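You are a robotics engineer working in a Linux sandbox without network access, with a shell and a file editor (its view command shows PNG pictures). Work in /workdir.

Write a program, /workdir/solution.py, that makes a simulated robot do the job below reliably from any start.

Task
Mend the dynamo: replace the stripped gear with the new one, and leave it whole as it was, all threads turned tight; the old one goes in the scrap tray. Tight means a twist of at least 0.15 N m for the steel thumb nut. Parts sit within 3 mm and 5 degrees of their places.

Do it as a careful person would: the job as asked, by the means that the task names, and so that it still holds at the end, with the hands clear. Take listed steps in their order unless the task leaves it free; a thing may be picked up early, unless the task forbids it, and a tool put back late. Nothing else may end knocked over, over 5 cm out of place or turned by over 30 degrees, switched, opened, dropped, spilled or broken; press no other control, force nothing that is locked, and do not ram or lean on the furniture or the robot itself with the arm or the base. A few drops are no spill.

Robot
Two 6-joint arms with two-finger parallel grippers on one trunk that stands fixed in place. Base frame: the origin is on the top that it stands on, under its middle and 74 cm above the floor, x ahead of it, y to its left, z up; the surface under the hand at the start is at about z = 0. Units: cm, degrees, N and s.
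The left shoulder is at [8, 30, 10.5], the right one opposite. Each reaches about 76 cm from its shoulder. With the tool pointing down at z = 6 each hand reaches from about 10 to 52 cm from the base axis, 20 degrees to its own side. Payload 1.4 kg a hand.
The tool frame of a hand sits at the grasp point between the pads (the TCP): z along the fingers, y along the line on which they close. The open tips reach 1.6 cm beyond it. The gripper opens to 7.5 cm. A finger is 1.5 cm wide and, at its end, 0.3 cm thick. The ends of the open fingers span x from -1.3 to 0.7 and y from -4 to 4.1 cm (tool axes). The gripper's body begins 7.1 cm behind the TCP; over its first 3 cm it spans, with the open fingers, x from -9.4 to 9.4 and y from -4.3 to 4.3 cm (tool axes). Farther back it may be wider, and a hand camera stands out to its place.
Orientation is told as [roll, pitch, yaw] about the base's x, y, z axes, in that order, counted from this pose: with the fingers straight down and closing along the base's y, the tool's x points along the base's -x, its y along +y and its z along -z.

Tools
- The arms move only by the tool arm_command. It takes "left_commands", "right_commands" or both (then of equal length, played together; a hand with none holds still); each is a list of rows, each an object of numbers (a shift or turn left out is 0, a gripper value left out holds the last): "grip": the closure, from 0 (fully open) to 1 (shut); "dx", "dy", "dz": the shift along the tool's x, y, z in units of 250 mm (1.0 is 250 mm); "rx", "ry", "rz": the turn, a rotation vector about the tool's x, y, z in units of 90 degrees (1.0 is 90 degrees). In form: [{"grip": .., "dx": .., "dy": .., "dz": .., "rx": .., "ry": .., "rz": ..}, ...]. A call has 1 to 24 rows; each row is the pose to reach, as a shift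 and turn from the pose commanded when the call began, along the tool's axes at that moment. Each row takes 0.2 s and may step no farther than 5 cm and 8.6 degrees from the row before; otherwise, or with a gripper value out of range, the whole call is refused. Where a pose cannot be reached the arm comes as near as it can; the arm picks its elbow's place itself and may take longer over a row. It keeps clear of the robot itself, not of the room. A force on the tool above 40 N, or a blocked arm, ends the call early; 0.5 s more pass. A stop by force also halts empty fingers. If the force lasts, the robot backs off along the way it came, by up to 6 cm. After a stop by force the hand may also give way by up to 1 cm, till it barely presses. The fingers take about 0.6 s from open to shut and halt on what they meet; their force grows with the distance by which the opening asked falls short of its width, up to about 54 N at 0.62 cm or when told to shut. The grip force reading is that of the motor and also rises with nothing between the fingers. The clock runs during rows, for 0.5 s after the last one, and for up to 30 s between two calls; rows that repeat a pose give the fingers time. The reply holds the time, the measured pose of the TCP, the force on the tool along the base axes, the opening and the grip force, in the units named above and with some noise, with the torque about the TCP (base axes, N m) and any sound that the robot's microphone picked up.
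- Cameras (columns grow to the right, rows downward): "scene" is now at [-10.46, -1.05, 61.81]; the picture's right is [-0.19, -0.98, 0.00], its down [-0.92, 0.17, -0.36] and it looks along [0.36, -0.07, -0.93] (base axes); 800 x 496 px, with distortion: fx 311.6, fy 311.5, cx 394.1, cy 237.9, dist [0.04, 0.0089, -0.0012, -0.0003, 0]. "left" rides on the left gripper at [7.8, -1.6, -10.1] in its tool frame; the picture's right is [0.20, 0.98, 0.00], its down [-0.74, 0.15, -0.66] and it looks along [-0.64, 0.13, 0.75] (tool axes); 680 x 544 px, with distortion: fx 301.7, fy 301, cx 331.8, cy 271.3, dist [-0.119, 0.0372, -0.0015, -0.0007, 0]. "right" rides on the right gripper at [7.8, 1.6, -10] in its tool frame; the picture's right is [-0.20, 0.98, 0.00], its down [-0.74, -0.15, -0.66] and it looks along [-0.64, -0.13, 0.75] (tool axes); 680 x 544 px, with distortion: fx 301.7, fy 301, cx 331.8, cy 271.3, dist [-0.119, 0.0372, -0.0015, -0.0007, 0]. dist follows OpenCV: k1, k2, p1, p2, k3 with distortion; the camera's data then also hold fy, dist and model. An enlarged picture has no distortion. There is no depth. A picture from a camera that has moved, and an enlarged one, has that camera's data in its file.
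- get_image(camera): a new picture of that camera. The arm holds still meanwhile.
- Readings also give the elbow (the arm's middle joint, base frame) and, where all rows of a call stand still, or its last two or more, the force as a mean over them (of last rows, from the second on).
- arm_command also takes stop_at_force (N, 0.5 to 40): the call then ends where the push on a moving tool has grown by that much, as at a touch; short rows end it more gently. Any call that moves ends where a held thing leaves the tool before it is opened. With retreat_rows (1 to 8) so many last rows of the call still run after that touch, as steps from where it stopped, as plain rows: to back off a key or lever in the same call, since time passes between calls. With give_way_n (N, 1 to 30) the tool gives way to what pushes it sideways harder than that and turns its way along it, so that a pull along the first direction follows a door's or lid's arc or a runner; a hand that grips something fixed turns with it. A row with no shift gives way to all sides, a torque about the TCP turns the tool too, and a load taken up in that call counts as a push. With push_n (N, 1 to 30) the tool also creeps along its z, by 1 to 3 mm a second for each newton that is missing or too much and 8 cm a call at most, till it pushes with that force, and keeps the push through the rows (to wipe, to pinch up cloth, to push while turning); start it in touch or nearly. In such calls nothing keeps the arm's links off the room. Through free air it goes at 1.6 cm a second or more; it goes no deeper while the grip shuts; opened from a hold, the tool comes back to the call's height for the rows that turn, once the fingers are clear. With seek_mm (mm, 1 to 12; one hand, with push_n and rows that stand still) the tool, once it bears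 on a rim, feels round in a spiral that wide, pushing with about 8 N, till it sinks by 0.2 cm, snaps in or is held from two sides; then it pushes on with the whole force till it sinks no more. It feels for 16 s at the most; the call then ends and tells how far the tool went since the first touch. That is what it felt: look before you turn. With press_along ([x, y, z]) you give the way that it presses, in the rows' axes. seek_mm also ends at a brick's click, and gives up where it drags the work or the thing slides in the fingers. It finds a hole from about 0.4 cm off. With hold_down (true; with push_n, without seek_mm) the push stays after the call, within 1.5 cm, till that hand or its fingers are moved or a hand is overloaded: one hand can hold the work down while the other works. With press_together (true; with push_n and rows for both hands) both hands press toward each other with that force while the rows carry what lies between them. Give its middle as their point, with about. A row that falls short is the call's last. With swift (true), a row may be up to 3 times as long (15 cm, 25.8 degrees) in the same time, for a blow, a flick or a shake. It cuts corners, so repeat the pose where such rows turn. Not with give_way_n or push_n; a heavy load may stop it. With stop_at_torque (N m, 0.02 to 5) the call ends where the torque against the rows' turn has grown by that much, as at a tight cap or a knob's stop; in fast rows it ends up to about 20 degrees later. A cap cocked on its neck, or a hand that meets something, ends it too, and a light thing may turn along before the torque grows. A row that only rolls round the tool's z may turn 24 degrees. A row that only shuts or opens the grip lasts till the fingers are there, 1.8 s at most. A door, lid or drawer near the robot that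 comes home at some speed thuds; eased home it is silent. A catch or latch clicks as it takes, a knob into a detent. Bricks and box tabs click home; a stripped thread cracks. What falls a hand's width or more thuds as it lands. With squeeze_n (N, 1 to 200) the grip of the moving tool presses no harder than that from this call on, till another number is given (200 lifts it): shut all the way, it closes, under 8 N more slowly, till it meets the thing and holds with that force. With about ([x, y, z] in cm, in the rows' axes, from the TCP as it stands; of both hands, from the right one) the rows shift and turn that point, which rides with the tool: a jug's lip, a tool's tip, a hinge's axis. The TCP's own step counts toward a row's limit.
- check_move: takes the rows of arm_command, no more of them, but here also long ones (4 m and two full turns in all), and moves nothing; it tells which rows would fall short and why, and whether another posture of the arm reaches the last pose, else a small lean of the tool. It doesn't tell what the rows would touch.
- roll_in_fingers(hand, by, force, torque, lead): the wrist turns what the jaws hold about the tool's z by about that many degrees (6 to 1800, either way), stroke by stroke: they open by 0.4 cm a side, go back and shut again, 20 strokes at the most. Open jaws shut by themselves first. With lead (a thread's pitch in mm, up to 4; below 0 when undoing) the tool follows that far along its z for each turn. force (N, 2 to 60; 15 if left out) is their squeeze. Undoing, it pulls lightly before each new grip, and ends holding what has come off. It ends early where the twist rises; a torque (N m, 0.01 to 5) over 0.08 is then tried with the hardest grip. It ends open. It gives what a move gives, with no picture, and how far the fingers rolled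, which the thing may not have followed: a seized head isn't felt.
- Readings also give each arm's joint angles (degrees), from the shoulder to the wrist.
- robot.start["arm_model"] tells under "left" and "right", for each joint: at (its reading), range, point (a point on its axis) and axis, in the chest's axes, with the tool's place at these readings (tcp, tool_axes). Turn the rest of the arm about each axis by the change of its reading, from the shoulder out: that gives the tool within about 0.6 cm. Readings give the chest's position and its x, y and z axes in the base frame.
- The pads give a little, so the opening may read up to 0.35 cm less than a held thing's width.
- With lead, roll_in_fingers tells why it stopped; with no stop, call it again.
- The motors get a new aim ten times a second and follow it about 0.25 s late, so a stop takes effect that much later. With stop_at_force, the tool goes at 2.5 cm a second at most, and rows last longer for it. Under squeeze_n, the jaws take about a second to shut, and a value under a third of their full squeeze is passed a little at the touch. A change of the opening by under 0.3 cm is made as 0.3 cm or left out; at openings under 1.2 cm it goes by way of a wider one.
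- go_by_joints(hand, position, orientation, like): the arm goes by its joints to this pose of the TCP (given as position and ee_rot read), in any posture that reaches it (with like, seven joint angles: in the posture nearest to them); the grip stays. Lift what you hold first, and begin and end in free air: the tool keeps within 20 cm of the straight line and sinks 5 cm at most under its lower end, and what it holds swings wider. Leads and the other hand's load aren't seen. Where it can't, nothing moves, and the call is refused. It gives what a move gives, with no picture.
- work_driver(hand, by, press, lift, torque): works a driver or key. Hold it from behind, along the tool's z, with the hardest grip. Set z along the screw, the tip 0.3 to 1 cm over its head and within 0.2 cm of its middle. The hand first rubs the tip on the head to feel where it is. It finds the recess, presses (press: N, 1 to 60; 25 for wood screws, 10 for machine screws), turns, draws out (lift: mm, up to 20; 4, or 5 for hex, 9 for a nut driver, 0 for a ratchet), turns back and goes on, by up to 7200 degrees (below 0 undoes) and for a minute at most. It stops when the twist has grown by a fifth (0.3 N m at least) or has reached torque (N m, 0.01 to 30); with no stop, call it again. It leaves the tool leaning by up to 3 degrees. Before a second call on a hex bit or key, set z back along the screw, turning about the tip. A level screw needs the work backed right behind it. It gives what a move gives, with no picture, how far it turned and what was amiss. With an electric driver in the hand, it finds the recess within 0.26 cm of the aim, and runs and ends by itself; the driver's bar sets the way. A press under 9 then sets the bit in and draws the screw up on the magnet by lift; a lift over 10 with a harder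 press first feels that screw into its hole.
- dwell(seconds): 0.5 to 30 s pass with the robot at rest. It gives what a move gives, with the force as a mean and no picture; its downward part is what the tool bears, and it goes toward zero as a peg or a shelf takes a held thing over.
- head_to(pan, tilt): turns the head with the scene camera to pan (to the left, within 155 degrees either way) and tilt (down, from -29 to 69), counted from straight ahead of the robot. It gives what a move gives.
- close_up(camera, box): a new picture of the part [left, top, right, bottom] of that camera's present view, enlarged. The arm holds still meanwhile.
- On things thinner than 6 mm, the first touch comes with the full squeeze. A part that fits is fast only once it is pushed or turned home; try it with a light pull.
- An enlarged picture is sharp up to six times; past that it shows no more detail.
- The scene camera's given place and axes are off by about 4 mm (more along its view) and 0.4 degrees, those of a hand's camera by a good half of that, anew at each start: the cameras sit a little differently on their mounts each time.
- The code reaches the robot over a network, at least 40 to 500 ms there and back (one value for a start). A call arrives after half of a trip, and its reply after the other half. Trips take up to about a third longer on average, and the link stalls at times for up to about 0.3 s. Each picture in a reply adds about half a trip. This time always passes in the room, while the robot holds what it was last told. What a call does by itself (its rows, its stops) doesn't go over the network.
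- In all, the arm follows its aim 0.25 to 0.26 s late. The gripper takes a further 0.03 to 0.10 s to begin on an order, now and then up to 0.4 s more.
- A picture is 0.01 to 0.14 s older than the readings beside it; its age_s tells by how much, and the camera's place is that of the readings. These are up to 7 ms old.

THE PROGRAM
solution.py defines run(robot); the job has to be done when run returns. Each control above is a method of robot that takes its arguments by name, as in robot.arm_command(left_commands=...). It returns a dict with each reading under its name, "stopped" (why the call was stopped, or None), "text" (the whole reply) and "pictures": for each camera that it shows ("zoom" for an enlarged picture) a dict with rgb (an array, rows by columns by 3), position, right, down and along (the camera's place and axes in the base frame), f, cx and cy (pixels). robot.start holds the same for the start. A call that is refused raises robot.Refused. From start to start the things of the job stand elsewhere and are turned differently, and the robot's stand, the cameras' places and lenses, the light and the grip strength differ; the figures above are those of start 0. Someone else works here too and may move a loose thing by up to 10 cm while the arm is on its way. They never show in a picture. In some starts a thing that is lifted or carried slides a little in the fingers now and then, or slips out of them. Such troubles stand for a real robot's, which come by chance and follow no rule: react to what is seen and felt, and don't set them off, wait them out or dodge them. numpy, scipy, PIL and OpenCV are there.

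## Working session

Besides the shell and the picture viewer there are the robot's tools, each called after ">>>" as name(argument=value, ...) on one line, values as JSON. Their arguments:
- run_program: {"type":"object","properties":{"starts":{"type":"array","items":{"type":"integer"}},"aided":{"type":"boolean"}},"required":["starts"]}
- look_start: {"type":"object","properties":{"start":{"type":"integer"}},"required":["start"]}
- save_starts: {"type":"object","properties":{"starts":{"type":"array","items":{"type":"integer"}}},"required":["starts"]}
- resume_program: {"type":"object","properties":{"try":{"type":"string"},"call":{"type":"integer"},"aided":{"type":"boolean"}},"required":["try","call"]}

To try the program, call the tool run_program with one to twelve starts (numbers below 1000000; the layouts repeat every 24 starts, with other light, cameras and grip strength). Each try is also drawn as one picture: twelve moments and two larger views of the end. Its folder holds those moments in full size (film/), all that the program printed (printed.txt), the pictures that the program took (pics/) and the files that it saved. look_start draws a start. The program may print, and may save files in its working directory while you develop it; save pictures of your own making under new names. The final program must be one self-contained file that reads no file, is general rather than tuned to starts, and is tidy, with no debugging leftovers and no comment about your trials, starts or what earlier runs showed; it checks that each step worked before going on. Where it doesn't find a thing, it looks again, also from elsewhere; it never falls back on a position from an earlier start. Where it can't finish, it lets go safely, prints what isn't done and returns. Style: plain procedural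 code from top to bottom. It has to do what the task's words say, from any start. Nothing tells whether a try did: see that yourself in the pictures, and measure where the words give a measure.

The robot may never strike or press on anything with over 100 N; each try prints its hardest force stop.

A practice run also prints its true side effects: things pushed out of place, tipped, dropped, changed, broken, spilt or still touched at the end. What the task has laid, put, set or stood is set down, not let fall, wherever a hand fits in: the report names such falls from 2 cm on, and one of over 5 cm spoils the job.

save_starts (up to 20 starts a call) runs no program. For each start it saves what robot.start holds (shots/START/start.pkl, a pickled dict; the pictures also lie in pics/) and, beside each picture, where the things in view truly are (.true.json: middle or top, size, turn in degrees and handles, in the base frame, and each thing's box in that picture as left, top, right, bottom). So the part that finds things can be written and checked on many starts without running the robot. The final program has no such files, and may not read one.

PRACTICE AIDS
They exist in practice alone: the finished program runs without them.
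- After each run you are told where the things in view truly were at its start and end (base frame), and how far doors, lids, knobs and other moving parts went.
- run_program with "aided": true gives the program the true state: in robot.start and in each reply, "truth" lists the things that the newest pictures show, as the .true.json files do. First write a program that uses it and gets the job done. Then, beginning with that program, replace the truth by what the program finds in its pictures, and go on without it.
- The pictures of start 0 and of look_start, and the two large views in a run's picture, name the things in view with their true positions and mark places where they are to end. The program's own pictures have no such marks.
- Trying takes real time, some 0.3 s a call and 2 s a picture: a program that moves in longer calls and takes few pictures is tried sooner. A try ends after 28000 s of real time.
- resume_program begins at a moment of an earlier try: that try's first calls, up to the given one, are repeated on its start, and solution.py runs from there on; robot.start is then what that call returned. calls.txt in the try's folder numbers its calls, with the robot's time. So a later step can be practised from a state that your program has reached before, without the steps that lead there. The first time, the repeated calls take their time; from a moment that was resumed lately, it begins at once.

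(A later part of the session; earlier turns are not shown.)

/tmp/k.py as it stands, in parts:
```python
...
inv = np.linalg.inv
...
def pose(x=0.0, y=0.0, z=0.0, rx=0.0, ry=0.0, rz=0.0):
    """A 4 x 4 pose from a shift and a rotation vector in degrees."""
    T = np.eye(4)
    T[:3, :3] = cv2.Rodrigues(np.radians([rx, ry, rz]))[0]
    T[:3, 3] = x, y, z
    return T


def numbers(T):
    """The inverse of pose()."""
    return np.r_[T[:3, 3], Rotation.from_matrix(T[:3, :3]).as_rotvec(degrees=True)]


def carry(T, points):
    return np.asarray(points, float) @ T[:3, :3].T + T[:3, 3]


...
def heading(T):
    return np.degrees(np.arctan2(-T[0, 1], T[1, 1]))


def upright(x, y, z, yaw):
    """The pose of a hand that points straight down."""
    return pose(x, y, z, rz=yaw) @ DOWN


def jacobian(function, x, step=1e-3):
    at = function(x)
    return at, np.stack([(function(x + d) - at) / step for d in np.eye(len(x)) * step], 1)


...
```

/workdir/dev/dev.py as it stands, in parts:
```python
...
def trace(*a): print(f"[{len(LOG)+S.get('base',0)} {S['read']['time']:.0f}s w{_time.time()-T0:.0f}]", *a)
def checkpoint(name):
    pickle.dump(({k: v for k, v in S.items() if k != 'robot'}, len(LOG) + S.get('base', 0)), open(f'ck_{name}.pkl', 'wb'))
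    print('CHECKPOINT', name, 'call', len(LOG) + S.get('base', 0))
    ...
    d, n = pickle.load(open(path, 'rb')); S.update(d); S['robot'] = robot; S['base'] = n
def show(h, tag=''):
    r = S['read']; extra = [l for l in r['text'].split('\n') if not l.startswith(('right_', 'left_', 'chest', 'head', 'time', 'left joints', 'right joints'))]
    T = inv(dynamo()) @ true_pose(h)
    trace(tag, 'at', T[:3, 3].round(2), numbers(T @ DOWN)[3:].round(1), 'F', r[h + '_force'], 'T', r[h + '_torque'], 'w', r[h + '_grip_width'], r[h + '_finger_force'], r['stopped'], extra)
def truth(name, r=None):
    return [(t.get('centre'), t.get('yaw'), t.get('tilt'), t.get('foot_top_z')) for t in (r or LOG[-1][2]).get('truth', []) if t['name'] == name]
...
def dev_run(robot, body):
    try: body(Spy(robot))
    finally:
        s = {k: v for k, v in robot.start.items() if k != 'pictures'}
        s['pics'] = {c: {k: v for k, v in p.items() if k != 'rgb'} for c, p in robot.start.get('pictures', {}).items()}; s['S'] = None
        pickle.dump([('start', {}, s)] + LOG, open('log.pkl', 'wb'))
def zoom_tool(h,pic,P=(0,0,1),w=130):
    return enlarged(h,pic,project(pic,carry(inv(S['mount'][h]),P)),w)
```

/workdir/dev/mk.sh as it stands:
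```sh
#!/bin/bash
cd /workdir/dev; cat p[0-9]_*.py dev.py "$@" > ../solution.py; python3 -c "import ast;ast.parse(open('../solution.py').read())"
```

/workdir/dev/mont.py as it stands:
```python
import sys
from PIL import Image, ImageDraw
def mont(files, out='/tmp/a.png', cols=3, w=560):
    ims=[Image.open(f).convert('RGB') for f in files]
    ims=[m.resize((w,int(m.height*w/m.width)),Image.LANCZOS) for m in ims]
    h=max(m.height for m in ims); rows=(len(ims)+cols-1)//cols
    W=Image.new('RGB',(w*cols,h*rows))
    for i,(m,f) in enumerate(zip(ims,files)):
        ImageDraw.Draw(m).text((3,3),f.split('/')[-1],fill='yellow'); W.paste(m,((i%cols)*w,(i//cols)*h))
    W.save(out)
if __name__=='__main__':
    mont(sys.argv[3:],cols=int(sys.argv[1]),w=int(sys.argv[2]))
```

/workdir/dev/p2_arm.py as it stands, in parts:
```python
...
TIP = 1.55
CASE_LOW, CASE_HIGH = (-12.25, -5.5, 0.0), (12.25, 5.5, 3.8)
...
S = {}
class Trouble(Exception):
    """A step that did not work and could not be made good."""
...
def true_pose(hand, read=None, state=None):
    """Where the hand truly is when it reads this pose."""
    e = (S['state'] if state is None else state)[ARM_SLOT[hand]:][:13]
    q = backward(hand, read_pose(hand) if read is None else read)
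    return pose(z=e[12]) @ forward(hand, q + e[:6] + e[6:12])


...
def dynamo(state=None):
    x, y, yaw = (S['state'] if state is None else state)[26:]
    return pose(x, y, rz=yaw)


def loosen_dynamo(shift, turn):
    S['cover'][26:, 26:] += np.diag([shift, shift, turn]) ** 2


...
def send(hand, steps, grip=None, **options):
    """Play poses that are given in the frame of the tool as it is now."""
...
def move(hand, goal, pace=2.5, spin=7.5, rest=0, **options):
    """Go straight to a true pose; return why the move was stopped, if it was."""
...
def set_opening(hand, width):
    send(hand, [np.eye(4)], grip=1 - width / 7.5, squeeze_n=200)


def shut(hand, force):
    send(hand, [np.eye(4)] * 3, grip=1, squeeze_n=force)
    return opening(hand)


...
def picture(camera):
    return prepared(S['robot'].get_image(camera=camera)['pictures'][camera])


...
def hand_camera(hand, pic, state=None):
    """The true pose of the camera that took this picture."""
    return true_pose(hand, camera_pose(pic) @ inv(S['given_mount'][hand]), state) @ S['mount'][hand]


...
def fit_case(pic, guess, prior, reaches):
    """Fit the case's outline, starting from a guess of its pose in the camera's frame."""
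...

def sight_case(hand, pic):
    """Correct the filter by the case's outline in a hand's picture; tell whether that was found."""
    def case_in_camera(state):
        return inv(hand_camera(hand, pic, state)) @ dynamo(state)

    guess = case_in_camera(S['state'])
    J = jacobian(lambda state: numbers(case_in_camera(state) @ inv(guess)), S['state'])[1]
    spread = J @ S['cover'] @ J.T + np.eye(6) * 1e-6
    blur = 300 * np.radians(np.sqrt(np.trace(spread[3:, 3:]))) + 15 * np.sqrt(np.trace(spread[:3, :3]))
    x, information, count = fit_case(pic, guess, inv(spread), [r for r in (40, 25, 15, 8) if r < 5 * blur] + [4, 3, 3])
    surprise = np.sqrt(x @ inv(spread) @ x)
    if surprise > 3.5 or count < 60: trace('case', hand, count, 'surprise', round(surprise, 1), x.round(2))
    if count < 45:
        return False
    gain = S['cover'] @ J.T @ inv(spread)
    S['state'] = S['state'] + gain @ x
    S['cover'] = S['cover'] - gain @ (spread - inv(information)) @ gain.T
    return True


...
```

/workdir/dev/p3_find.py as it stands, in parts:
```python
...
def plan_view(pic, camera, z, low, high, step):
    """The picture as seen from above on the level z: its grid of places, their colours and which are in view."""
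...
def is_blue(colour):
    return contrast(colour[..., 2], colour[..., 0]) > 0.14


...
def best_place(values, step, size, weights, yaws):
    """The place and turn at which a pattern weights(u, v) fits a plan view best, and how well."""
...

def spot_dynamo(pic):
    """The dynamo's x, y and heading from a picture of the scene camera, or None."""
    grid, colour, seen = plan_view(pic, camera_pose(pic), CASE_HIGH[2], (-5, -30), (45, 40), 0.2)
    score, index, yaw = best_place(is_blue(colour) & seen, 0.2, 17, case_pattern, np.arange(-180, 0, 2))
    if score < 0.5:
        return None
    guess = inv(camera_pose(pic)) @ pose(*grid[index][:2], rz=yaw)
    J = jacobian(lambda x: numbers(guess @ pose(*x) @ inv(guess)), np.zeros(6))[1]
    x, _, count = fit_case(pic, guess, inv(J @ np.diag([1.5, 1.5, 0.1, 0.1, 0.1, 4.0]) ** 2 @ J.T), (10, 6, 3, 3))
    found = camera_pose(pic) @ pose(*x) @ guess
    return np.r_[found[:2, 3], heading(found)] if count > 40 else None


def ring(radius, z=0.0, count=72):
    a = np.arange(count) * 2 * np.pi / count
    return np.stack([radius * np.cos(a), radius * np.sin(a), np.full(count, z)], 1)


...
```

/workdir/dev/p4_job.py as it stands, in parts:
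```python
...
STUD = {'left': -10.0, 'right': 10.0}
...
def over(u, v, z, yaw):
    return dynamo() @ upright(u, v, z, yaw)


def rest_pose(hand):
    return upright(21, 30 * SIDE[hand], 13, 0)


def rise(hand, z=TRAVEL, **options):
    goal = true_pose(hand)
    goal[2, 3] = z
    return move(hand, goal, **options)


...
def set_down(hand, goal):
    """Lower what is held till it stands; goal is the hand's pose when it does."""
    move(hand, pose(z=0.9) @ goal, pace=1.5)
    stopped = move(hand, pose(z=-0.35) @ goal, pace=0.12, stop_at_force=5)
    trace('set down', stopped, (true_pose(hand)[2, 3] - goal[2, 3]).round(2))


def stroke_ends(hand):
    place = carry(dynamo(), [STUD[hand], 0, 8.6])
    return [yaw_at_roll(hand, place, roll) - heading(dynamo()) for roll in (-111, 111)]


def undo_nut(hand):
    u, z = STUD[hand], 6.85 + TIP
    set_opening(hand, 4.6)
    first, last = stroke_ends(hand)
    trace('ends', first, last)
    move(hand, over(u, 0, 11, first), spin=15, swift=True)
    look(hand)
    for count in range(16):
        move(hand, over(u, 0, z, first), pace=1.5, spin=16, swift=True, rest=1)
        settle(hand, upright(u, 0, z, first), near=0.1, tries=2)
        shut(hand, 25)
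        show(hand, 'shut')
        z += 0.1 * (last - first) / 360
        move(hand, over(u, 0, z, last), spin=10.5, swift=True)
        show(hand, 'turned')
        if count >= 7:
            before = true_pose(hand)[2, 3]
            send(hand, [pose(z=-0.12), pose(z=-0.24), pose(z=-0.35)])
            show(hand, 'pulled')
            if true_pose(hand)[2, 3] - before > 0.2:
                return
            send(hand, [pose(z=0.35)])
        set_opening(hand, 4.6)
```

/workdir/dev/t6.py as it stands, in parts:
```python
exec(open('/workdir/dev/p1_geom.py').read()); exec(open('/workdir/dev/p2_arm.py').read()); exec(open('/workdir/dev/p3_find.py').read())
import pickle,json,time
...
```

>>> run_program(starts=[0], aided=true)

```text
start 0: the program ran to its end; ended at 371 s after 179 calls; force stops 1, the hardest at 40 N; side effects: none; picture: runs/013_start0/film.png
truly, at the start (base frame, cm): dynamo case middle [19.1, 4.2, 3.6], turned -77.0 degrees; large gear middle [18.4, 7.7, 5.7], turned -77.0 degrees; new gear middle [21.0, 31.0, 1.3], turned 90.0 degrees; cover bar middle [19.1, 4.2, 6.2], turned -77.0 degrees; steel thumb nut middle [16.9, 14.0, 7.2], turned -77.0 degrees; steel thumb nut middle [21.3, -5.5, 7.2], turned -77.0 degrees; hand knob middle [18.4, 7.7, 7.8], turned -77.0 degrees; stripped gear middle [19.6, 2.8, 4.9], turned -68.0 degrees; scrap tray inside top [21.4, -21.1, 0.4], turned -90.0 degrees; spares tray middle [21.0, 31.0, 0.6], turned -90.0 degrees; scrap tray middle [21.4, -21.1, 1.2], turned -90.0 degrees; dynamo leaflet middle [39.5, 0.1, 13.3], turned -91.0 degrees; tape measure middle [65.0, -43.0, 3.3], turned -70.0 degrees; offcut bin middle [62.0, -58.0, 6.3], turned -90.0 degrees; orange t-shirt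 middle [28.9, 64.7, 3.1], its own corners (two of the hem, then the upper outer ends) [[32.1, 65.8, 0.9], [29.5, 66.5, 0.1], [23.1, 73.3, 0.1], [31.6, 54.7, 0.2]], the middle of its top edge [24.5, 63.0, 0.2], 21% lying open; magnifying glass middle [63.0, 66.0, 0.9], turned -65.0 degrees
truly, at the end (base frame, cm): dynamo case middle [20.6, 5.6, 3.6], turned -90.0 degrees; large gear middle [20.6, 9.1, 5.7], turned -90.0 degrees; small gear middle [20.6, 1.0, 4.9], turned -89.0 degrees; new gear middle [21.0, 31.0, 1.3], turned 90.0 degrees; cover bar middle [20.6, 5.6, 6.2], turned -90.0 degrees; steel thumb nut middle [20.5, 15.6, 7.7], turned 28.0 degrees; steel thumb nut middle [20.6, -4.4, 7.2], turned -83.0 degrees; hand knob middle [15.3, 47.1, 1.1], turned 41.0 degrees; stripped gear middle [20.7, 4.1, 4.9], turned -80.0 degrees; scrap tray inside top [21.4, -21.1, 0.4], turned -90.0 degrees; spares tray middle [21.0, 31.0, 0.6], turned -90.0 degrees; scrap tray middle [21.4, -21.1, 1.2], turned -90.0 degrees; dynamo leaflet middle [39.5, 0.1, 13.3], turned -91.0 degrees; orange t-shirt middle [28.9, 64.7, 3.1], its own corners (two of the hem, then the upper outer ends) [[32.1, 65.8, 0.9], [29.5, 66.5, 0.1], [23.1, 73.3, 0.1], [31.6, 54.7, 0.2]], the middle of its top edge [24.5, 63.0, 0.2], 21% lying open
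0.48 -0.25]
[149 304s w497]   settle [-0.04  0.01  0.03  0.21 -0.04 -0.03]
[150 308s w504] shut at [10.38 -0.04  8.66] [ 0.1 -0.9 19.2] F [2.1, 0.4, 1.1] T [-0.08, -0.02, 0.01] w 0.0 9.1 None ['stops so far: 1, the hardest at 40 N']
[151 314s w516] turned at [9.15 1.14 9.22] [   0.4    4.1 -101.8] F [2.6, 3.8, 3.9] T [0.02, -0.01, -0.09] w 0.0 9.2 None ['stops so far: 1, the hardest at 40 N']
[154 319s w529] case right 3 surprise 1.6 [ 0.05 -0.33 -0.35  0.64  0.69 -0.32]
[154 319s w529]   settle [-0.07  0.25 -0.05 -0.8  -0.1   0.36]
[156 321s w532] case right 3 surprise 1.3 [ 0.09 -0.26 -0.28  0.56  0.48 -0.14]
[156 321s w532]   settle [-0.03  0.05  0.03  0.01 -0.24 -0.24]
[157 325s w539] shut at [10.37  0.09  8.8 ] [ 0.1 -1.1 19. ] F [1.6, 0.4, 0.7] T [-0.07, 0.01, -0.03] w 0.0 15.3 None ['stops so far: 1, the hardest at 40 N']
[158 331s w550] turned at [9.23 1.06 9.22] [   0.8    3.9 -102.2] F [2.8, 6.1, 2.1] T [-0.01, -0.06, -0.04] w 0.0 15.4 None ['stops so far: 1, the hardest at 40 N']
[161 336s w559] case right 3 surprise 1.3 [ 0.04 -0.23 -0.4   0.73  0.61 -0.14]
[161 336s w559]   settle [-0.08  0.11 -0.04 -0.4  -0.08  0.26]
[163 338s w562] case right 4 surprise 1.4 [ 0.05 -0.3  -0.3   0.53  0.91 -0.38]
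[163 338s w562]   settle [ 0.04  0.02  0.06  0.1  -0.05 -0.03]
[164 343s w568] shut at [10.35  0.02  8.89] [ 0.3 -0.8 19.2] F [1.2, 1.3, 1.6] T [-0.07, -0.03, 0.01] w 0.0 24.2 None ['stops so far: 1, the hardest at 40 N']
[165 348s w578] turned at [9.32 1.03 9.27] [   0.4    3.4 -102.3] F [3.6, 4.1, 2.2] T [0.01, -0.05, -0.02] w 0.0 24.0 None ['stops so far: 1, the hardest at 40 N']
[166 350s w581] pulled at [9.82 0.69 9.49] [   1.     1.7 -102.3] F [2.4, -4.1, -1.1] T [0.06, 0.02, -0.02] w 0.0 24.6 None ['stops so far: 1, the hardest at 40 N']
[([20.5, 15.6, 7.7], 28.0, 0, [7.0, 8.4]), ([20.6, -4.4, 7.2], -83.0, 0, [6.5, 7.9])] [([20.6, 5.6, 3.6], -90.0, 0, [0.0, 7.1])]
[169 357s w589] case right 2 surprise 1.2 [ 0.32  0.27 -0.08 -0.85  0.88  0.96]
[172 362s w593] set down stopped in row 4 (right hand): the force on the tool changed by as much as was asked; the commanded pose now lies on the row's line, as far along as the tool got 0.71
[175 364s w596] case right 2 surprise 1.1 [ 0.39  0.2  -0.1  -0.67  0.94  0.76]
[178 367s w600] case right 2 surprise 1.4 [ 0.37  0.32 -0.09 -1.    1.02  1.23]
[([20.5, 15.6, 7.7], 28.0, 0, [7.0, 8.4]), ([20.6, -4.4, 7.2], -83.0, 0, [6.5, 7.9])] [([20.6, 5.6, 3.6], -90.0, 0, [0.0, 7.1])]
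CHECKPOINT nut_right call 179
```

```bash
cd /workdir; cat runs/013_start0/printed.txt | cut -c1-170
```

```text
[3 4s w7] mount True
[5 8s w12]  at [ 9.89  0.28 12.69] [ -2.8  -0.6 161.7] F [-2.4, -4.9, -3.0] T [0.05, 0.02, -0.08] w 7.5 0.1 None []
[7 11s w17]  at [ 5.42  0.25 13.05] [   0.2   -2.3 -155.1] F [1.4, 0.8, 0.9] T [0.01, 0.02, -0.01] w 7.5 0.1 None []
[9 13s w21]  at [ 6.84 -0.05 12.96] [  -0.1   -1.3 -179. ] F [-1.8, -2.0, -0.7] T [-0.02, 0.02, 0.06] w 7.5 0.0 None []
[13 21s w31] mount True
[15 26s w35]  at [-9.92 -0.44 13.27] [  0.9   1.2 -16.8] F [-1.2, 4.1, -2.5] T [0.05, 0.0, -0.03] w 7.5 0.1 None []
[17 28s w40]  at [-4.89 -0.16 12.93] [ 0.   0.2 24.5] F [-0.7, 1.8, -1.8] T [0.01, -0.01, -0.03] w 7.5 0.2 None []
[19 31s w44]  at [-6.91  0.07 13.01] [0.1 0.  0.5] F [1.3, -3.9, 1.2] T [0.0, -0.04, -0.01] w 7.5 0.1 None []
[25 37s w54]   settle [ 0.1  -0.01  0.18 -0.11 -0.31 -0.17]
[26 40s w59]  at [-3.41 -0.07  8.95] [-0.1  0.5 -0.3] F [0.3, -1.0, 0.2] T [0.0, 0.0, -0.01] w 4.45 36.7 None []
[30 44s w68]  at [-3.37 -0.07 12.44] [-0.2  0.5 -0.3] F [0.1, 0.2, -2.3] T [-0.04, -0.02, -0.02] w 4.45 36.6 None []
[37 57s w89] set down stopped in row 10 (left hand): the force on the tool changed by as much as was asked; the commanded pose now lies on the row's line, as far along as
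[([15.3, 47.1, 1.1], 41.0, 0, [0.0, 2.3])]
CHECKPOINT knob call 43
[44 66s w101] ends -99.2870898270642 147.66872394378686
[48 71s w109]   settle [ 0.03 -0.07  0.16  0.    0.06 -0.04]
[49 75s w113] shut at [-9.96 -0.01  8.53] [  0.2  -0.3 -99.5] F [-0.2, 0.1, -0.3] T [0.0, -0.06, -0.01] w 2.43 21.8 None []
[50 80s w124] turned at [-9.9  -0.07  8.5 ] [ -0.7  -0.2 147.6] F [0.3, -0.5, 0.7] T [-0.04, 0.05, -0.09] w 2.43 21.4 None []
[53 86s w131]   settle [ 0.07  0.03 -0.11 -0.42  0.04  0.14]
[54 90s w135] shut at [-9.97 -0.14  8.38] [ -0.1   0.2 -99.6] F [1.1, 2.0, 0.0] T [-0.12, 0.06, -0.01] w 2.43 21.5 None []
[55 95s w149] turned at [-9.94 -0.03  8.49] [ -0.8   0.4 147.4] F [0.7, -2.1, -3.1] T [-0.13, -0.15, -0.06] w 2.43 21.4 None []
[58 101s w157]   settle [-0.05  0.07  0.08 -0.43  0.01  0.97]
[60 103s w159]   settle [-0.05  0.05 -0.04 -0.11  0.02  0.01]
[61 106s w162] shut at [-9.97  0.04  8.51] [  0.   -0.1 -99.6] F [1.4, -2.6, 1.2] T [0.19, 0.05, 0.03] w 2.46 21.1 None []
[62 112s w175] turned at [-9.83 -0.13  8.6 ] [ -0.6   0.2 147.5] F [3.1, -2.7, -0.9] T [-0.02, -0.05, -0.06] w 2.46 20.4 None []
[65 118s w183]   settle [ 0.08  0.16 -0.04 -0.62 -0.33  0.2 ]
[67 120s w186]   settle [-0.1   0.11  0.02  0.   -0.21 -0.18]
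[68 123s w189] shut at [-10.01   0.14   8.6 ] [  0.4  -0.2 -99.5] F [-1.3, -2.7, 1.2] T [0.2, -0.08, -0.01] w 2.45 21.4 None []
[69 129s w199] turned at [-9.81 -0.13  8.72] [ -0.4   0.6 147.3] F [2.5, -2.4, -1.9] T [-0.03, -0.03, -0.05] w 2.45 21.6 None []
[72 134s w205]   settle [-0.    0.08 -0.03 -0.46 -0.28  0.59]
[74 136s w208]   settle [-0.02  0.05 -0.03 -0.22 -0.3  -0.29]
[75 139s w212] shut at [-9.97  0.05  8.64] [  0.2  -0.2 -99.8] F [0.4, -2.3, -0.1] T [0.15, 0.07, 0.06] w 2.43 26.5 None []
[76 145s w229] turned at [-9.87 -0.1   8.73] [ -0.6   0.3 147.5] F [-0.5, 0.9, -5.3] T [-0.14, -0.02, -0.04] w 2.43 26.7 None []
[79 151s w235]   settle [ 0.03  0.1   0.01 -0.19 -0.28  0.36]
[81 153s w239]   settle [-0.03  0.09 -0.   -0.23 -0.28 -0.04]
[82 156s w242] shut at [-9.99  0.02  8.78] [  0.2  -0.  -99.5] F [-0.6, 0.6, 0.4] T [0.1, -0.04, -0.04] w 2.43 21.0 None []
[83 162s w257] turned at [-9.87 -0.09  8.86] [ -0.1   0.4 147.4] F [2.7, -1.9, -0.5] T [-0.06, -0.02, -0.03] w 2.43 20.7 None []
[86 168s w263]   settle [-0.02  0.07 -0.06 -0.22 -0.18  0.01]
[87 171s w267] shut at [-9.99  0.02  8.74] [  0.3   0.1 -99.3] F [-0.6, 1.9, -0.2] T [-0.08, 0.06, -0.06] w 2.46 21.0 None []
[88 177s w278] turned at [-9.86 -0.06  8.85] [ -0.8   0.6 147.4] F [2.3, -3.0, -0.6] T [-0.05, -0.19, -0.07] w 2.46 21.4 None []
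[91 182s w284]   settle [ 0.04  0.02 -0.04 -0.2  -0.48  0.4 ]
[92 186s w288] shut at [-9.94 -0.07  8.84] [  0.3   0.4 -99.2] F [0.1, 1.8, -0.7] T [-0.08, -0.08, -0.03] w 2.43 21.6 None []
[93 192s w299] turned at [-9.9  -0.04  8.94] [ -0.9   0.2 147.5] F [1.7, 0.4, -2.7] T [-0.05, 0.03, -0.07] w 2.43 20.9 None []
[94 193s w301] pulled at [-9.9   0.11  9.19] [ -0.5  -0.  147.8] F [-1.3, -0.6, -7.7] T [-0.04, 0.18, -0.04] w 2.43 21.2 None []
[([17.1, 14.1, 7.9], 95.0, 1, [7.2, 8.7]), ([21.3, -5.4, 7.2], -78.0, 1, [6.5, 7.9])] [([19.2, 4.4, 3.7], -78.0, 1, [0.0, 7.3])]
[97 197s w313] case left 0 surprise 0.0 [0. 0. 0. 0. 0. 0.]
[100 202s w324] set down stopped in row 3 (left hand): the force on the tool changed by as much as was asked; the commanded pose now lies on the row's line, as far along 
[103 204s w334] case left 1 surprise 2.5 [-0.17  0.34  0.1  -0.27 -0.06 -1.12]
[106 207s w341] case left 2 surprise 1.7 [-0.1   0.2   0.08 -0.23  0.05 -0.77]
[([20.5, 15.7, 7.7], 31.0, 0, [7.0, 8.4]), ([21.5, -4.3, 7.2], -87.0, 0, [6.4, 7.9])] [([21.0, 5.7, 3.6], -87.0, 0, [0.0, 7.1])]
CHECKPOINT nut_left call 107
[108 211s w345] ends 19.311942542920576 258.0751323908767
[110 214s w350] case right 2 surprise 1.4 [ 0.25  0.09 -0.04  0.1   0.22  0.19]
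[112 216s w354] case right 2 surprise 1.5 [ 0.26  0.13 -0.11  0.19  0.28  0.25]
[112 216s w354]   settle [-0.01 -0.12  0.1   0.09  0.25  0.08]
[114 218s w357] case right 2 surprise 1.4 [ 0.29  0.08 -0.05  0.11  0.23  0.19]
[114 218s w357]   settle [ 0.1  -0.02 -0.13  0.3  -0.05 -0.03]
[115 222s w362] shut at [10.57  0.72  8.19] [ 1.8 -1.8 18.5] F [1.1, 0.7, -0.1] T [-0.03, -0.04, -0.03] w 0.0 41.8 stopped in row 3 (right hand): the held thing left the 
[116 228s w373] turned at [9.3  1.41 8.97] [   1.5    4.5 -102. ] F [4.1, 1.8, 2.6] T [0.0, -0.03, -0.08] w 0.0 41.7 None ['stops so far: 1, the hardest at 40 N']
[119 233s w384] case right 2 surprise 0.1 [ 0.02 -0.01  0.02 -0.03 -0.04  0.01]
[119 233s w384]   settle [-0.14  0.54 -0.23 -1.79 -0.54  0.45]
[121 235s w387] case right 2 surprise 0.3 [ 0.01  0.05 -0.06  0.08 -0.01  0.15]
[121 235s w387]   settle [-0.01 -0.   -0.02  0.   -0.06  0.07]
[122 239s w393] shut at [10.39  0.18  8.34] [ 0.5 -1.  19.1] F [-0.7, -2.0, -1.6] T [0.01, -0.1, -0.06] w 0.0 5.4 None ['stops so far: 1, the hardest at 40 N']
[123 245s w406] turned at [8.76 1.21 9.02] [   0.3    4.6 -101.8] F [2.7, 5.3, 4.4] T [-0.01, -0.08, -0.11] w 0.0 4.6 None ['stops so far: 1, the hardest at 40 N']
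[126 250s w418] case right 3 surprise 0.2 [-0.03  0.02 -0.03  0.04 -0.02  0.03]
[126 250s w418]   settle [ 0.01  0.15 -0.02 -0.9  -0.2   0.06]
[128 252s w420] case right 3 surprise 0.2 [-0.    0.03 -0.02  0.04 -0.06  0.09]
[128 252s w420]   settle [-0.06  0.12  0.03  0.01 -0.14 -0.14]
[129 256s w427] shut at [10.37 -0.14  8.45] [ 0.3 -0.9 19.3] F [2.3, -0.6, 1.9] T [-0.07, -0.01, 0.0] w 0.0 16.0 None ['stops so far: 1, the hardest at 40 N']
[130 262s w436] turned at [8.98 1.21 9.04] [   0.3    4.1 -102.2] F [2.5, 0.1, 0.1] T [0.04, 0.01, -0.04] w 0.0 15.5 None ['stops so far: 1, the hardest at 40 N']
[133 268s w443] case right 3 surprise 1.6 [-0.02 -0.33 -0.2   0.37  0.34 -0.44]
[133 268s w443]   settle [-0.12  0.13 -0.07 -0.79 -0.28 -0.04]
[135 270s w446] case right 3 surprise 1.6 [-0.06 -0.26 -0.3   0.51  0.47 -0.39]
[135 270s w446]   settle [ 0.03  0.14  0.04  0.1  -0.05  0.07]
[136 274s w450] shut at [10.42 -0.07  8.53] [ 0.2 -0.8 19.3] F [1.0, 1.0, 1.4] T [-0.05, -0.02, 0.0] w 0.0 24.1 None ['stops so far: 1, the hardest at 40 N']
[137 279s w460] turned at [9.13 1.18 9.11] [   0.5    4.3 -102.1] F [2.6, 3.8, 4.6] T [-0.04, 0.1, -0.07] w 0.0 24.9 None ['stops so far: 1, the hardest at 40 N']
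[140 285s w468] case right 3 surprise 1.7 [-0.01 -0.29 -0.36  0.64  0.59 -0.34]
[140 285s w468]   settle [-0.01  0.21 -0.08 -0.49 -0.29  0.16]
[142 287s w471] case right 3 surprise 1.5 [-0.03 -0.27 -0.29  0.52  0.46 -0.35]
[142 287s w471]   settle [-0.07  0.04  0.09  0.1   0.27 -0.12]
[143 291s w476] shut at [10.33 -0.05  8.68] [ 0.2 -1.3 19.2] F [2.0, -0.8, 0.9] T [0.02, 0.02, 0.05] w 0.0 27.6 None ['stops so far: 1, the hardest at 40 N']
[144 296s w486] turned at [8.98 1.18 9.11] [   0.1    4.  -102. ] F [2.8, 3.2, 4.6] T [0.05, 0.02, -0.07] w 0.0 27.5 None ['stops so far: 1, the hardest at 40 N']
[147 302s w495] case right 3 surprise 1.5 [ 0.01 -0.29 -0.33  0.61  0.55 -0.3 ]
[147 302s w495]   settle [-0.09  0.13  0.01 -0.58 -0.38 -0.05]
[149 304s w497] case right 3 surprise 1.4 [ 0.03 -0.28 -0.3   0.56  0.48 -0.25]
[149 304s w497]   settle [-0.04  0.01  0.03  0.21 -0.04 -0.03]
[150 308s w504] shut at [10.38 -0.04  8.66] [ 0.1 -0.9 19.2] F [2.1, 0.4, 1.1] T [-0.08, -0.02, 0.01] w 0.0 9.1 None ['stops so far: 1, the hardest at 40 N']
[151 314s w516] turned at [9.15 1.14 9.22] [   0.4    4.1 -101.8] F [2.6, 3.8, 3.9] T [0.02, -0.01, -0.09] w 0.0 9.2 None ['stops so far: 1, the hardest at 40 N']
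[154 319s w529] case right 3 surprise 1.6 [ 0.05 -0.33 -0.35  0.64  0.69 -0.32]
[154 319s w529]   settle [-0.07  0.25 -0.05 -0.8  -0.1   0.36]
[156 321s w532] case right 3 surprise 1.3 [ 0.09 -0.26 -0.28  0.56  0.48 -0.14]
[156 321s w532]   settle [-0.03  0.05  0.03  0.01 -0.24 -0.24]
[157 325s w539] shut at [10.37  0.09  8.8 ] [ 0.1 -1.1 19. ] F [1.6, 0.4, 0.7] T [-0.07, 0.01, -0.03] w 0.0 15.3 None ['stops so far: 1, the hardest at 40 N']
[158 331s w550] turned at [9.23 1.06 9.22] [   0.8    3.9 -102.2] F [2.8, 6.1, 2.1] T [-0.01, -0.06, -0.04] w 0.0 15.4 None ['stops so far: 1, the hardest at 40 N']
[161 336s w559] case right 3 surprise 1.3 [ 0.04 -0.23 -0.4   0.73  0.61 -0.14]
[161 336s w559]   settle [-0.08  0.11 -0.04 -0.4  -0.08  0.26]
[163 338s w562] case right 4 surprise 1.4 [ 0.05 -0.3  -0.3   0.53  0.91 -0.38]
[163 338s w562]   settle [ 0.04  0.02  0.06  0.1  -0.05 -0.03]
[164 343s w568] shut at [10.35  0.02  8.89] [ 0.3 -0.8 19.2] F [1.2, 1.3, 1.6] T [-0.07, -0.03, 0.01] w 0.0 24.2 None ['stops so far: 1, the hardest at 40 N']
[165 348s w578] turned at [9.32 1.03 9.27] [   0.4    3.4 -102.3] F [3.6, 4.1, 2.2] T [0.01, -0.05, -0.02] w 0.0 24.0 None ['stops so far: 1, the hardest at 40 N']
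[166 350s w581] pulled at [9.82 0.69 9.49] [   1.     1.7 -102.3] F [2.4, -4.1, -1.1] T [0.06, 0.02, -0.02] w 0.0 24.6 None ['stops so far: 1, the hardest at 40 N']
[([20.5, 15.6, 7.7], 28.0, 0, [7.0, 8.4]), ([20.6, -4.4, 7.2], -83.0, 0, [6.5, 7.9])] [([20.6, 5.6, 3.6], -90.0, 0, [0.0, 7.1])]
[169 357s w589] case right 2 surprise 1.2 [ 0.32  0.27 -0.08 -0.85  0.88  0.96]
[172 362s w593] set down stopped in row 4 (right hand): the force on the tool changed by as much as was asked; the commanded pose now lies on the row's line, as far along
[175 364s w596] case right 2 surprise 1.1 [ 0.39  0.2  -0.1  -0.67  0.94  0.76]
[178 367s w600] case right 2 surprise 1.4 [ 0.37  0.32 -0.09 -1.    1.02  1.23]
[([20.5, 15.6, 7.7], 28.0, 0, [7.0, 8.4]), ([20.6, -4.4, 7.2], -83.0, 0, [6.5, 7.9])] [([20.6, 5.6, 3.6], -90.0, 0, [0.0, 7.1])]
CHECKPOINT nut_right call 179
```

```bash
cd /workdir; ls runs/013_start0/pics | grep png | head -24 | tr '\n' ' '; rm -f /tmp/a.png; P=runs/013_start0/pics; python3 dev/mont.py 3 540 $(ls $P/*.png | grep -v 000_ | sed -n '9,20p')
```

```text
000_left.png 000_right.png 000_scene.png 003_right.png 006_right.png 008_right.png 011_right.png 016_left.png 019_left.png 021_left.png 024_left.png 027_left.png 028_zoom.png 031_left.png 034_left.png 036_zoom.png 038_left.png 039_zoom.png 043_left.png 050_left.png 052_left.png 057_left.png 060_left.png 068_left.png 
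```

View /tmp/a.png

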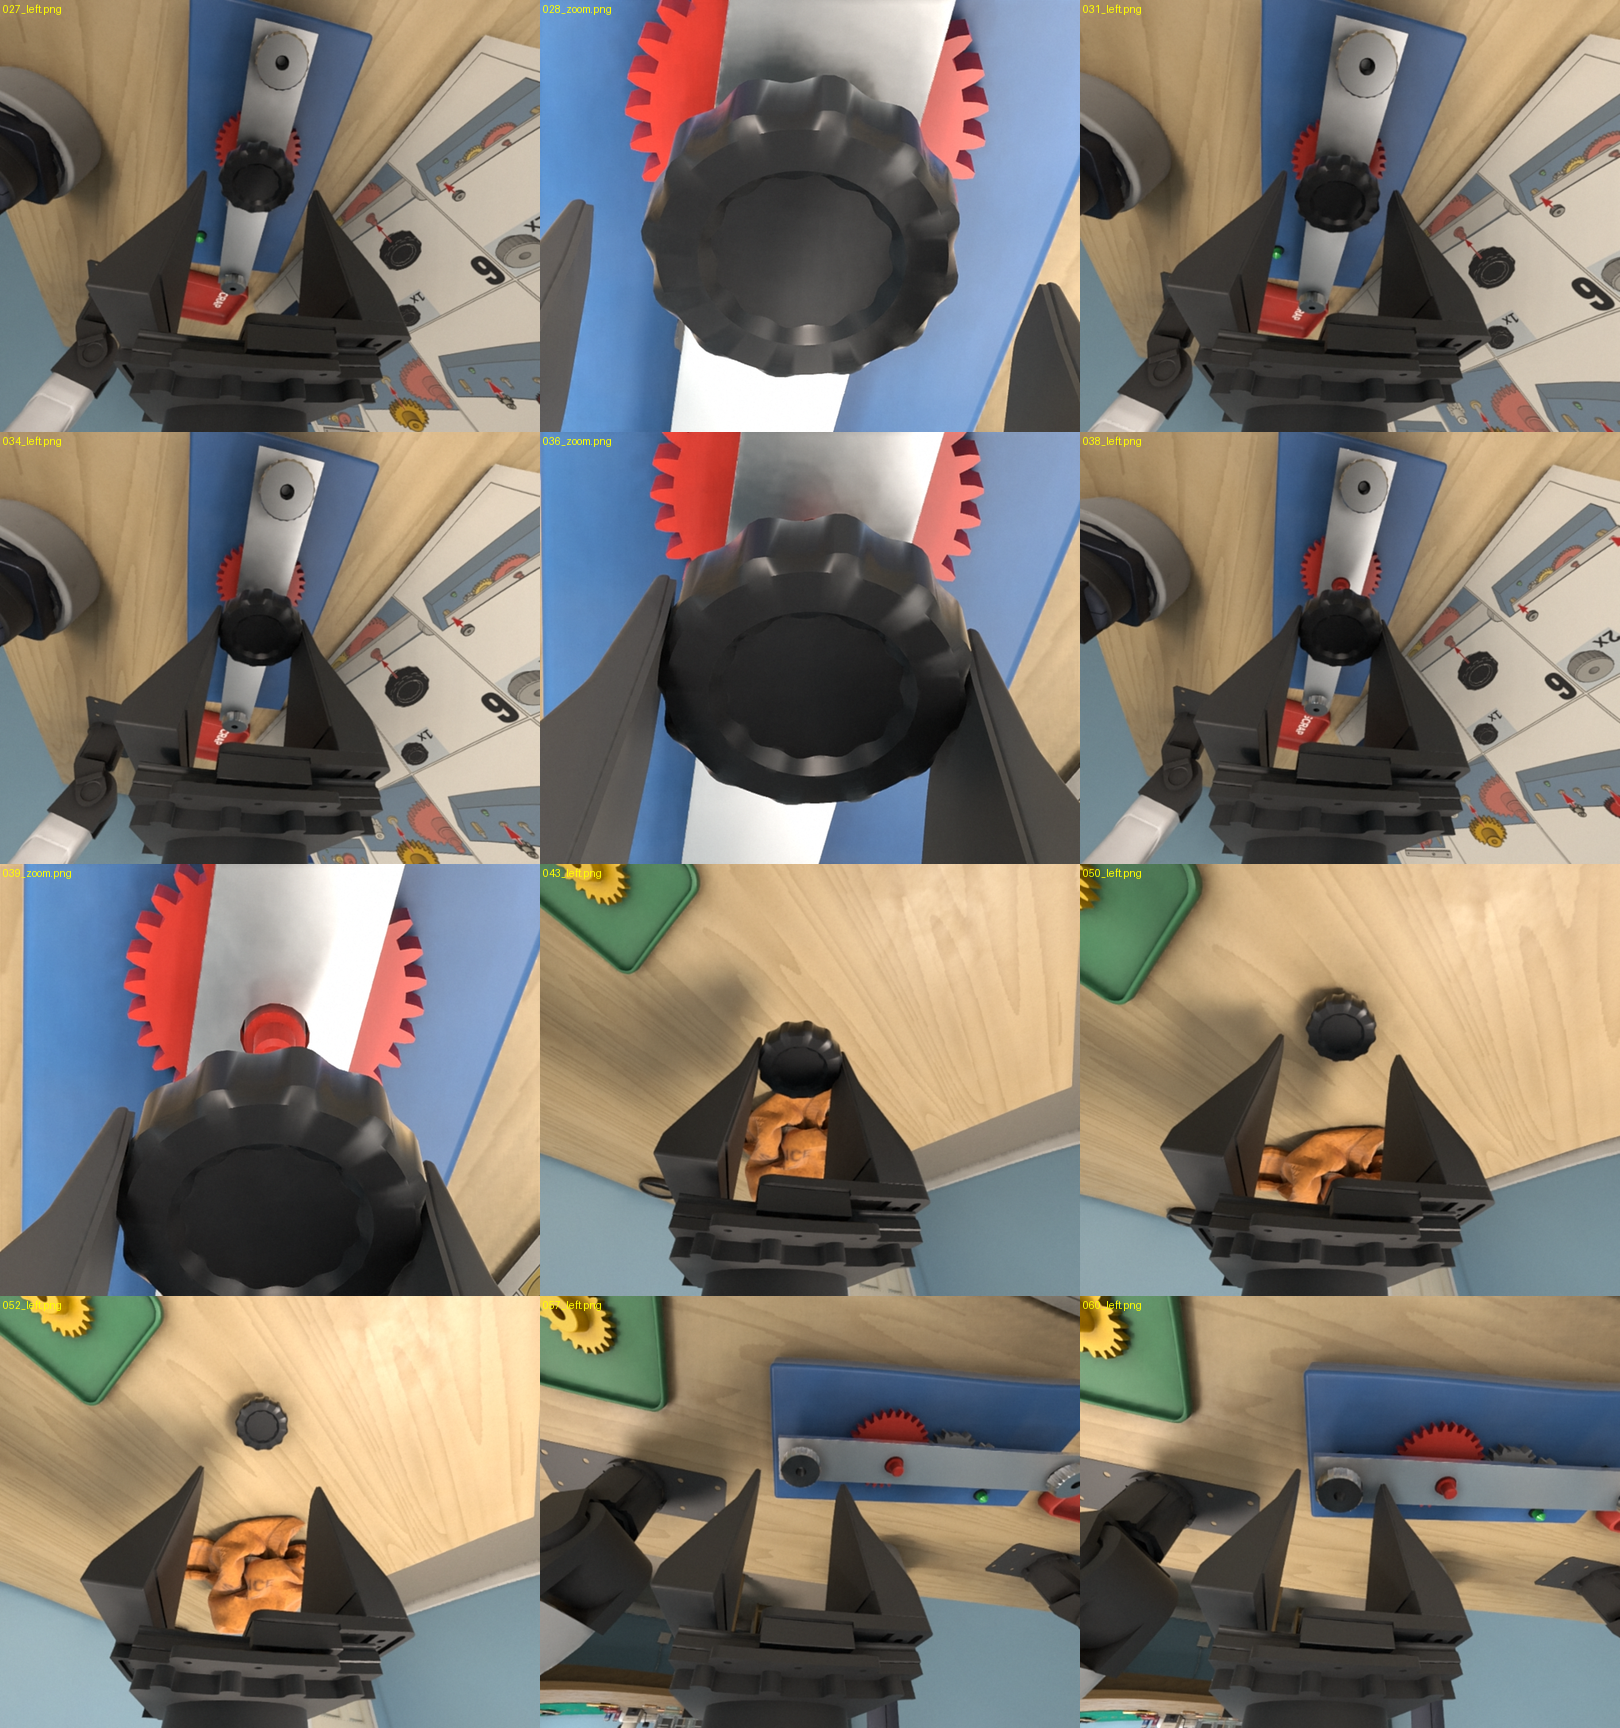

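```bash
cd /workdir/dev; python3 - <<'E'
s=open('p2_arm.py').read()
a=s.index('def sight_case'); 
s=s[:a]+'''def prior_about(T, spread):
    """The inverse covariance of a step pose(*x) @ T, from the spreads along and about T's own axes."""
    J = jacobian(lambda x: numbers(T @ pose(*x) @ inv(T)), np.zeros(6))[1]
    return inv(J @ np.diag(spread) ** 2 @ J.T)


def sight_case(hand, pic, most_surprise=4.0):
    """Correct the filter by the case's outline in a hand's picture; tell whether that was found."""
    def case_in_camera(state):
        return inv(hand_camera(hand, pic, state)) @ dynamo(state)

    guess = case_in_camera(S['state'])
    J = jacobian(lambda state: numbers(case_in_camera(state) @ inv(guess)), S['state'])[1]
    spread = J @ S['cover'] @ J.T + np.eye(6) * 1e-6
    blur = 300 * np.radians(np.sqrt(np.trace(spread[3:, 3:]))) + 15 * np.sqrt(np.trace(spread[:3, :3]))
    x, information, count = fit_case(pic, guess, inv(spread), [r for r in (40, 25, 15, 8) if r < 5 * blur] + [4, 3, 3])
    surprise = np.sqrt(x @ inv(spread) @ x)
    if surprise > 3.5 or count < 60: trace('case', hand, count, 'surprise', round(surprise, 1), x.round(2))
    if count < 42 or surprise > most_surprise:
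        return False
    gain = S['cover'] @ J.T @ inv(spread)
    S['state'] = S['state'] + gain @ x
    S['cover'] = S['cover'] - gain @ (spread - inv(information)) @ gain.T
    return True
'''
open('p2_arm.py','w').write(s)
s=open('p3_find.py').read()
a=s.index('def spot_dynamo'); b=s.index('def ring(')
s=s[:a]+'''def spot_dynamo(pic, camera):
    """The dynamo's x, y and heading from anywhere in a picture, or None."""
    grid, colour, seen = plan_view(pic, camera, CASE_HIGH[2], (-5, -30), (45, 40), 0.2)
    score, index, yaw = best_place(is_blue(colour) & seen, 0.2, 17, case_pattern, np.arange(-180, 0, 2))
    if score < 0.35:
        return None
    guess = inv(camera) @ pose(*grid[index][:2], rz=yaw)
    x, _, count = fit_case(pic, guess, prior_about(guess, [1.5, 1.5, 0.1, 0.1, 0.1, 4]), (20, 10, 6, 3, 3))
    found = camera @ pose(*x) @ guess
    return np.r_[found[:2, 3], heading(found)] if count > 40 else None


def place_dynamo(found):
    S['state'][26:] = found
    S['cover'][26:], S['cover'][:, 26:] = 0, 0
    loosen_dynamo(0.7, 1.0)


def look(hand):
    """Take a picture with the hand's camera and bring what is known of the dynamo's place up to date."""
    pic = picture(hand)
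    if sight_case(hand, pic):
        return pic
    for shift, turn in ((0.3, 1.5), (1.5, 6.0)):
        loosen_dynamo(shift, turn)
        if sight_case(hand, pic, 8.0):
            return pic
    found = spot_dynamo(pic, hand_camera(hand, pic))
    if found is not None:
        place_dynamo(found)
        if sight_case(hand, pic, 8.0):
            return pic
    raise Trouble('the dynamo is not to be seen')


def settle(hand, aim, near=0.12, tries=3):
    """Bring the hand to a pose that is given in the dynamo's frame, by looking and correcting."""
    for attempt in range(tries):
        pic = look(hand)
        error = numbers(inv(true_pose(hand)) @ dynamo() @ aim)
        trace('  settle', error.round(2))
        if np.hypot(*error[:2]) < near and abs(error[2]) < 1.5 * near and np.linalg.norm(error[3:]) < 1.2:
            break
        move(hand, dynamo() @ aim, rest=1)
        if np.linalg.norm(error[:3]) < 2.5 * near:
            break
    return pic


def case_raised(hand, u):
    """How far the case stands above its place on the table at u; infinite where it is not seen."""
    pic = picture(hand)
    guess = inv(hand_camera(hand, pic)) @ dynamo()
    x, _, count = fit_case(pic, guess, prior_about(guess @ pose(-u), [0.1, 0.1, 0.15, 0.5, 2.0, 0.5]), (25, 15, 8, 4, 3))
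    trace('raised', count, carry(inv(guess) @ pose(*x) @ guess, [u, 0, 0]).round(2))
    return carry(inv(guess) @ pose(*x) @ guess, [u, 0, 0])[2] if count > 30 else np.inf


'''+s[b:]
open('p3_find.py','w').write(s)
s=open('p4_job.py').read()
a=s.index('def undo_nut')
s=s[:a]+'''def comes_free(hand, u):
    """Lift what is gripped a little; where the case comes along, go down again."""
    look(hand)
    start, lifted = true_pose(hand)[2, 3], 0.0
    for step in (0.35, 0.8):
        send(hand, [pose(z=-step * f) for f in (0.33, 0.67, 1)])
        lifted += step
        gap = true_pose(hand)[2, 3] - start - case_raised(hand, u)
        show(hand, f'pulled {lifted} gap {gap:.2f}')
        if gap < 0.55 * lifted:
            send(hand, [pose(z=lifted * f) for f in (0.33, 0.67, 1)])
            loosen_dynamo(0.1, 0.4)
            return False
    return True


def undo_nut(hand, risen=0.0):
    u = STUD[hand]
    set_opening(hand, 4.2)
    first, last = stroke_ends(hand)
    if not risen:
        move(hand, over(u, 0, 11, first), spin=15, swift=True)
        look(hand)
    for _ in range(16):
        aim = upright(u, 0, 6.85 + TIP + risen, first)
        move(hand, dynamo() @ aim, pace=1.5, spin=18, swift=True, rest=1)
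        settle(hand, aim)
        width = shut(hand, 25)
        show(hand, 'shut')
        if abs(width - 2.43) > 0.2:
            raise Trouble('no nut')
        risen = min(risen + 0.1 * (last - first) / 360, 0.7)
        move(hand, over(u, 0, 6.85 + TIP + risen, last), spin=10.5, swift=True)
        show(hand, 'turned')
        loosen_dynamo(0.05, 0.25)
        if risen > 0.56 and comes_free(hand, u):
            return
        set_opening(hand, 4.2)
'''
open('p4_job.py','w').write(s)
s=open('dev.py').read()
s=s.replace("def show(h","""def restore_log(robot, d, call):
    L = pickle.load(open(d + '/log.pkl', 'rb')); base = next(e['S'].get('base', 0) for _, _, e in L if e.get('S'))
    snap = [e['S'] for _, _, e in L[:call - base + 1] if e.get('S')][-1]
    S.update(snap); S['robot'] = robot; S['base'] = call
    S['read'] = [e for _, _, e in L[:call - base + 1] if 'left_position' in e][-1]
def show(h""")
s=s.replace("'left joints', 'right joints'))]","'left joints', 'right joints', 'stops so far'))]").replace("r['stopped'], extra)","(r['stopped'] or '')[:70], extra or '')")
open('dev.py','w').write(s)
E
cat > e11.py <<'E'
def body(robot):
    restore_log(robot,'/workdir/runs/013_start0',93)
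    for h in ('left','right'):
        undo_nut(h,0.549 if h=='left' else 0); u=STUD[h]
        print(truth('steel thumb nut'),truth('dynamo case'))
        rise(h,11,pace=0.5); loosen_dynamo(0.1,0.5)
        checkpoint('off_'+h)
        yaw=90
        move(h,over(u,3.7,11,yaw)); pic=look(h); zoom_tool(h,pic,w=113)
        set_down(h,over(u,3.7,4.2+TIP,yaw)); set_opening(h,4.6); rise(h,8); pic=look(h); zoom_tool(h,pic,(0,0,3),w=130); rise(h); look(h)
        print(truth('steel thumb nut'),truth('dynamo case'))
        move(h,rest_pose(h))
        checkpoint('nut_'+h)
def run(robot): dev_run(robot,body)
E
./mk.sh e11.py; sed -n '90,96p' ../runs/013_start0/calls.txt | cut -c1-150
```

```text
90 182.2 s arm_command
91 182.7 s get_image
92 185.7 s arm_command
93 191.5 s arm_command
94 193.0 s arm_command
95 194.8 s arm_command
96 197.3 s arm_command
```

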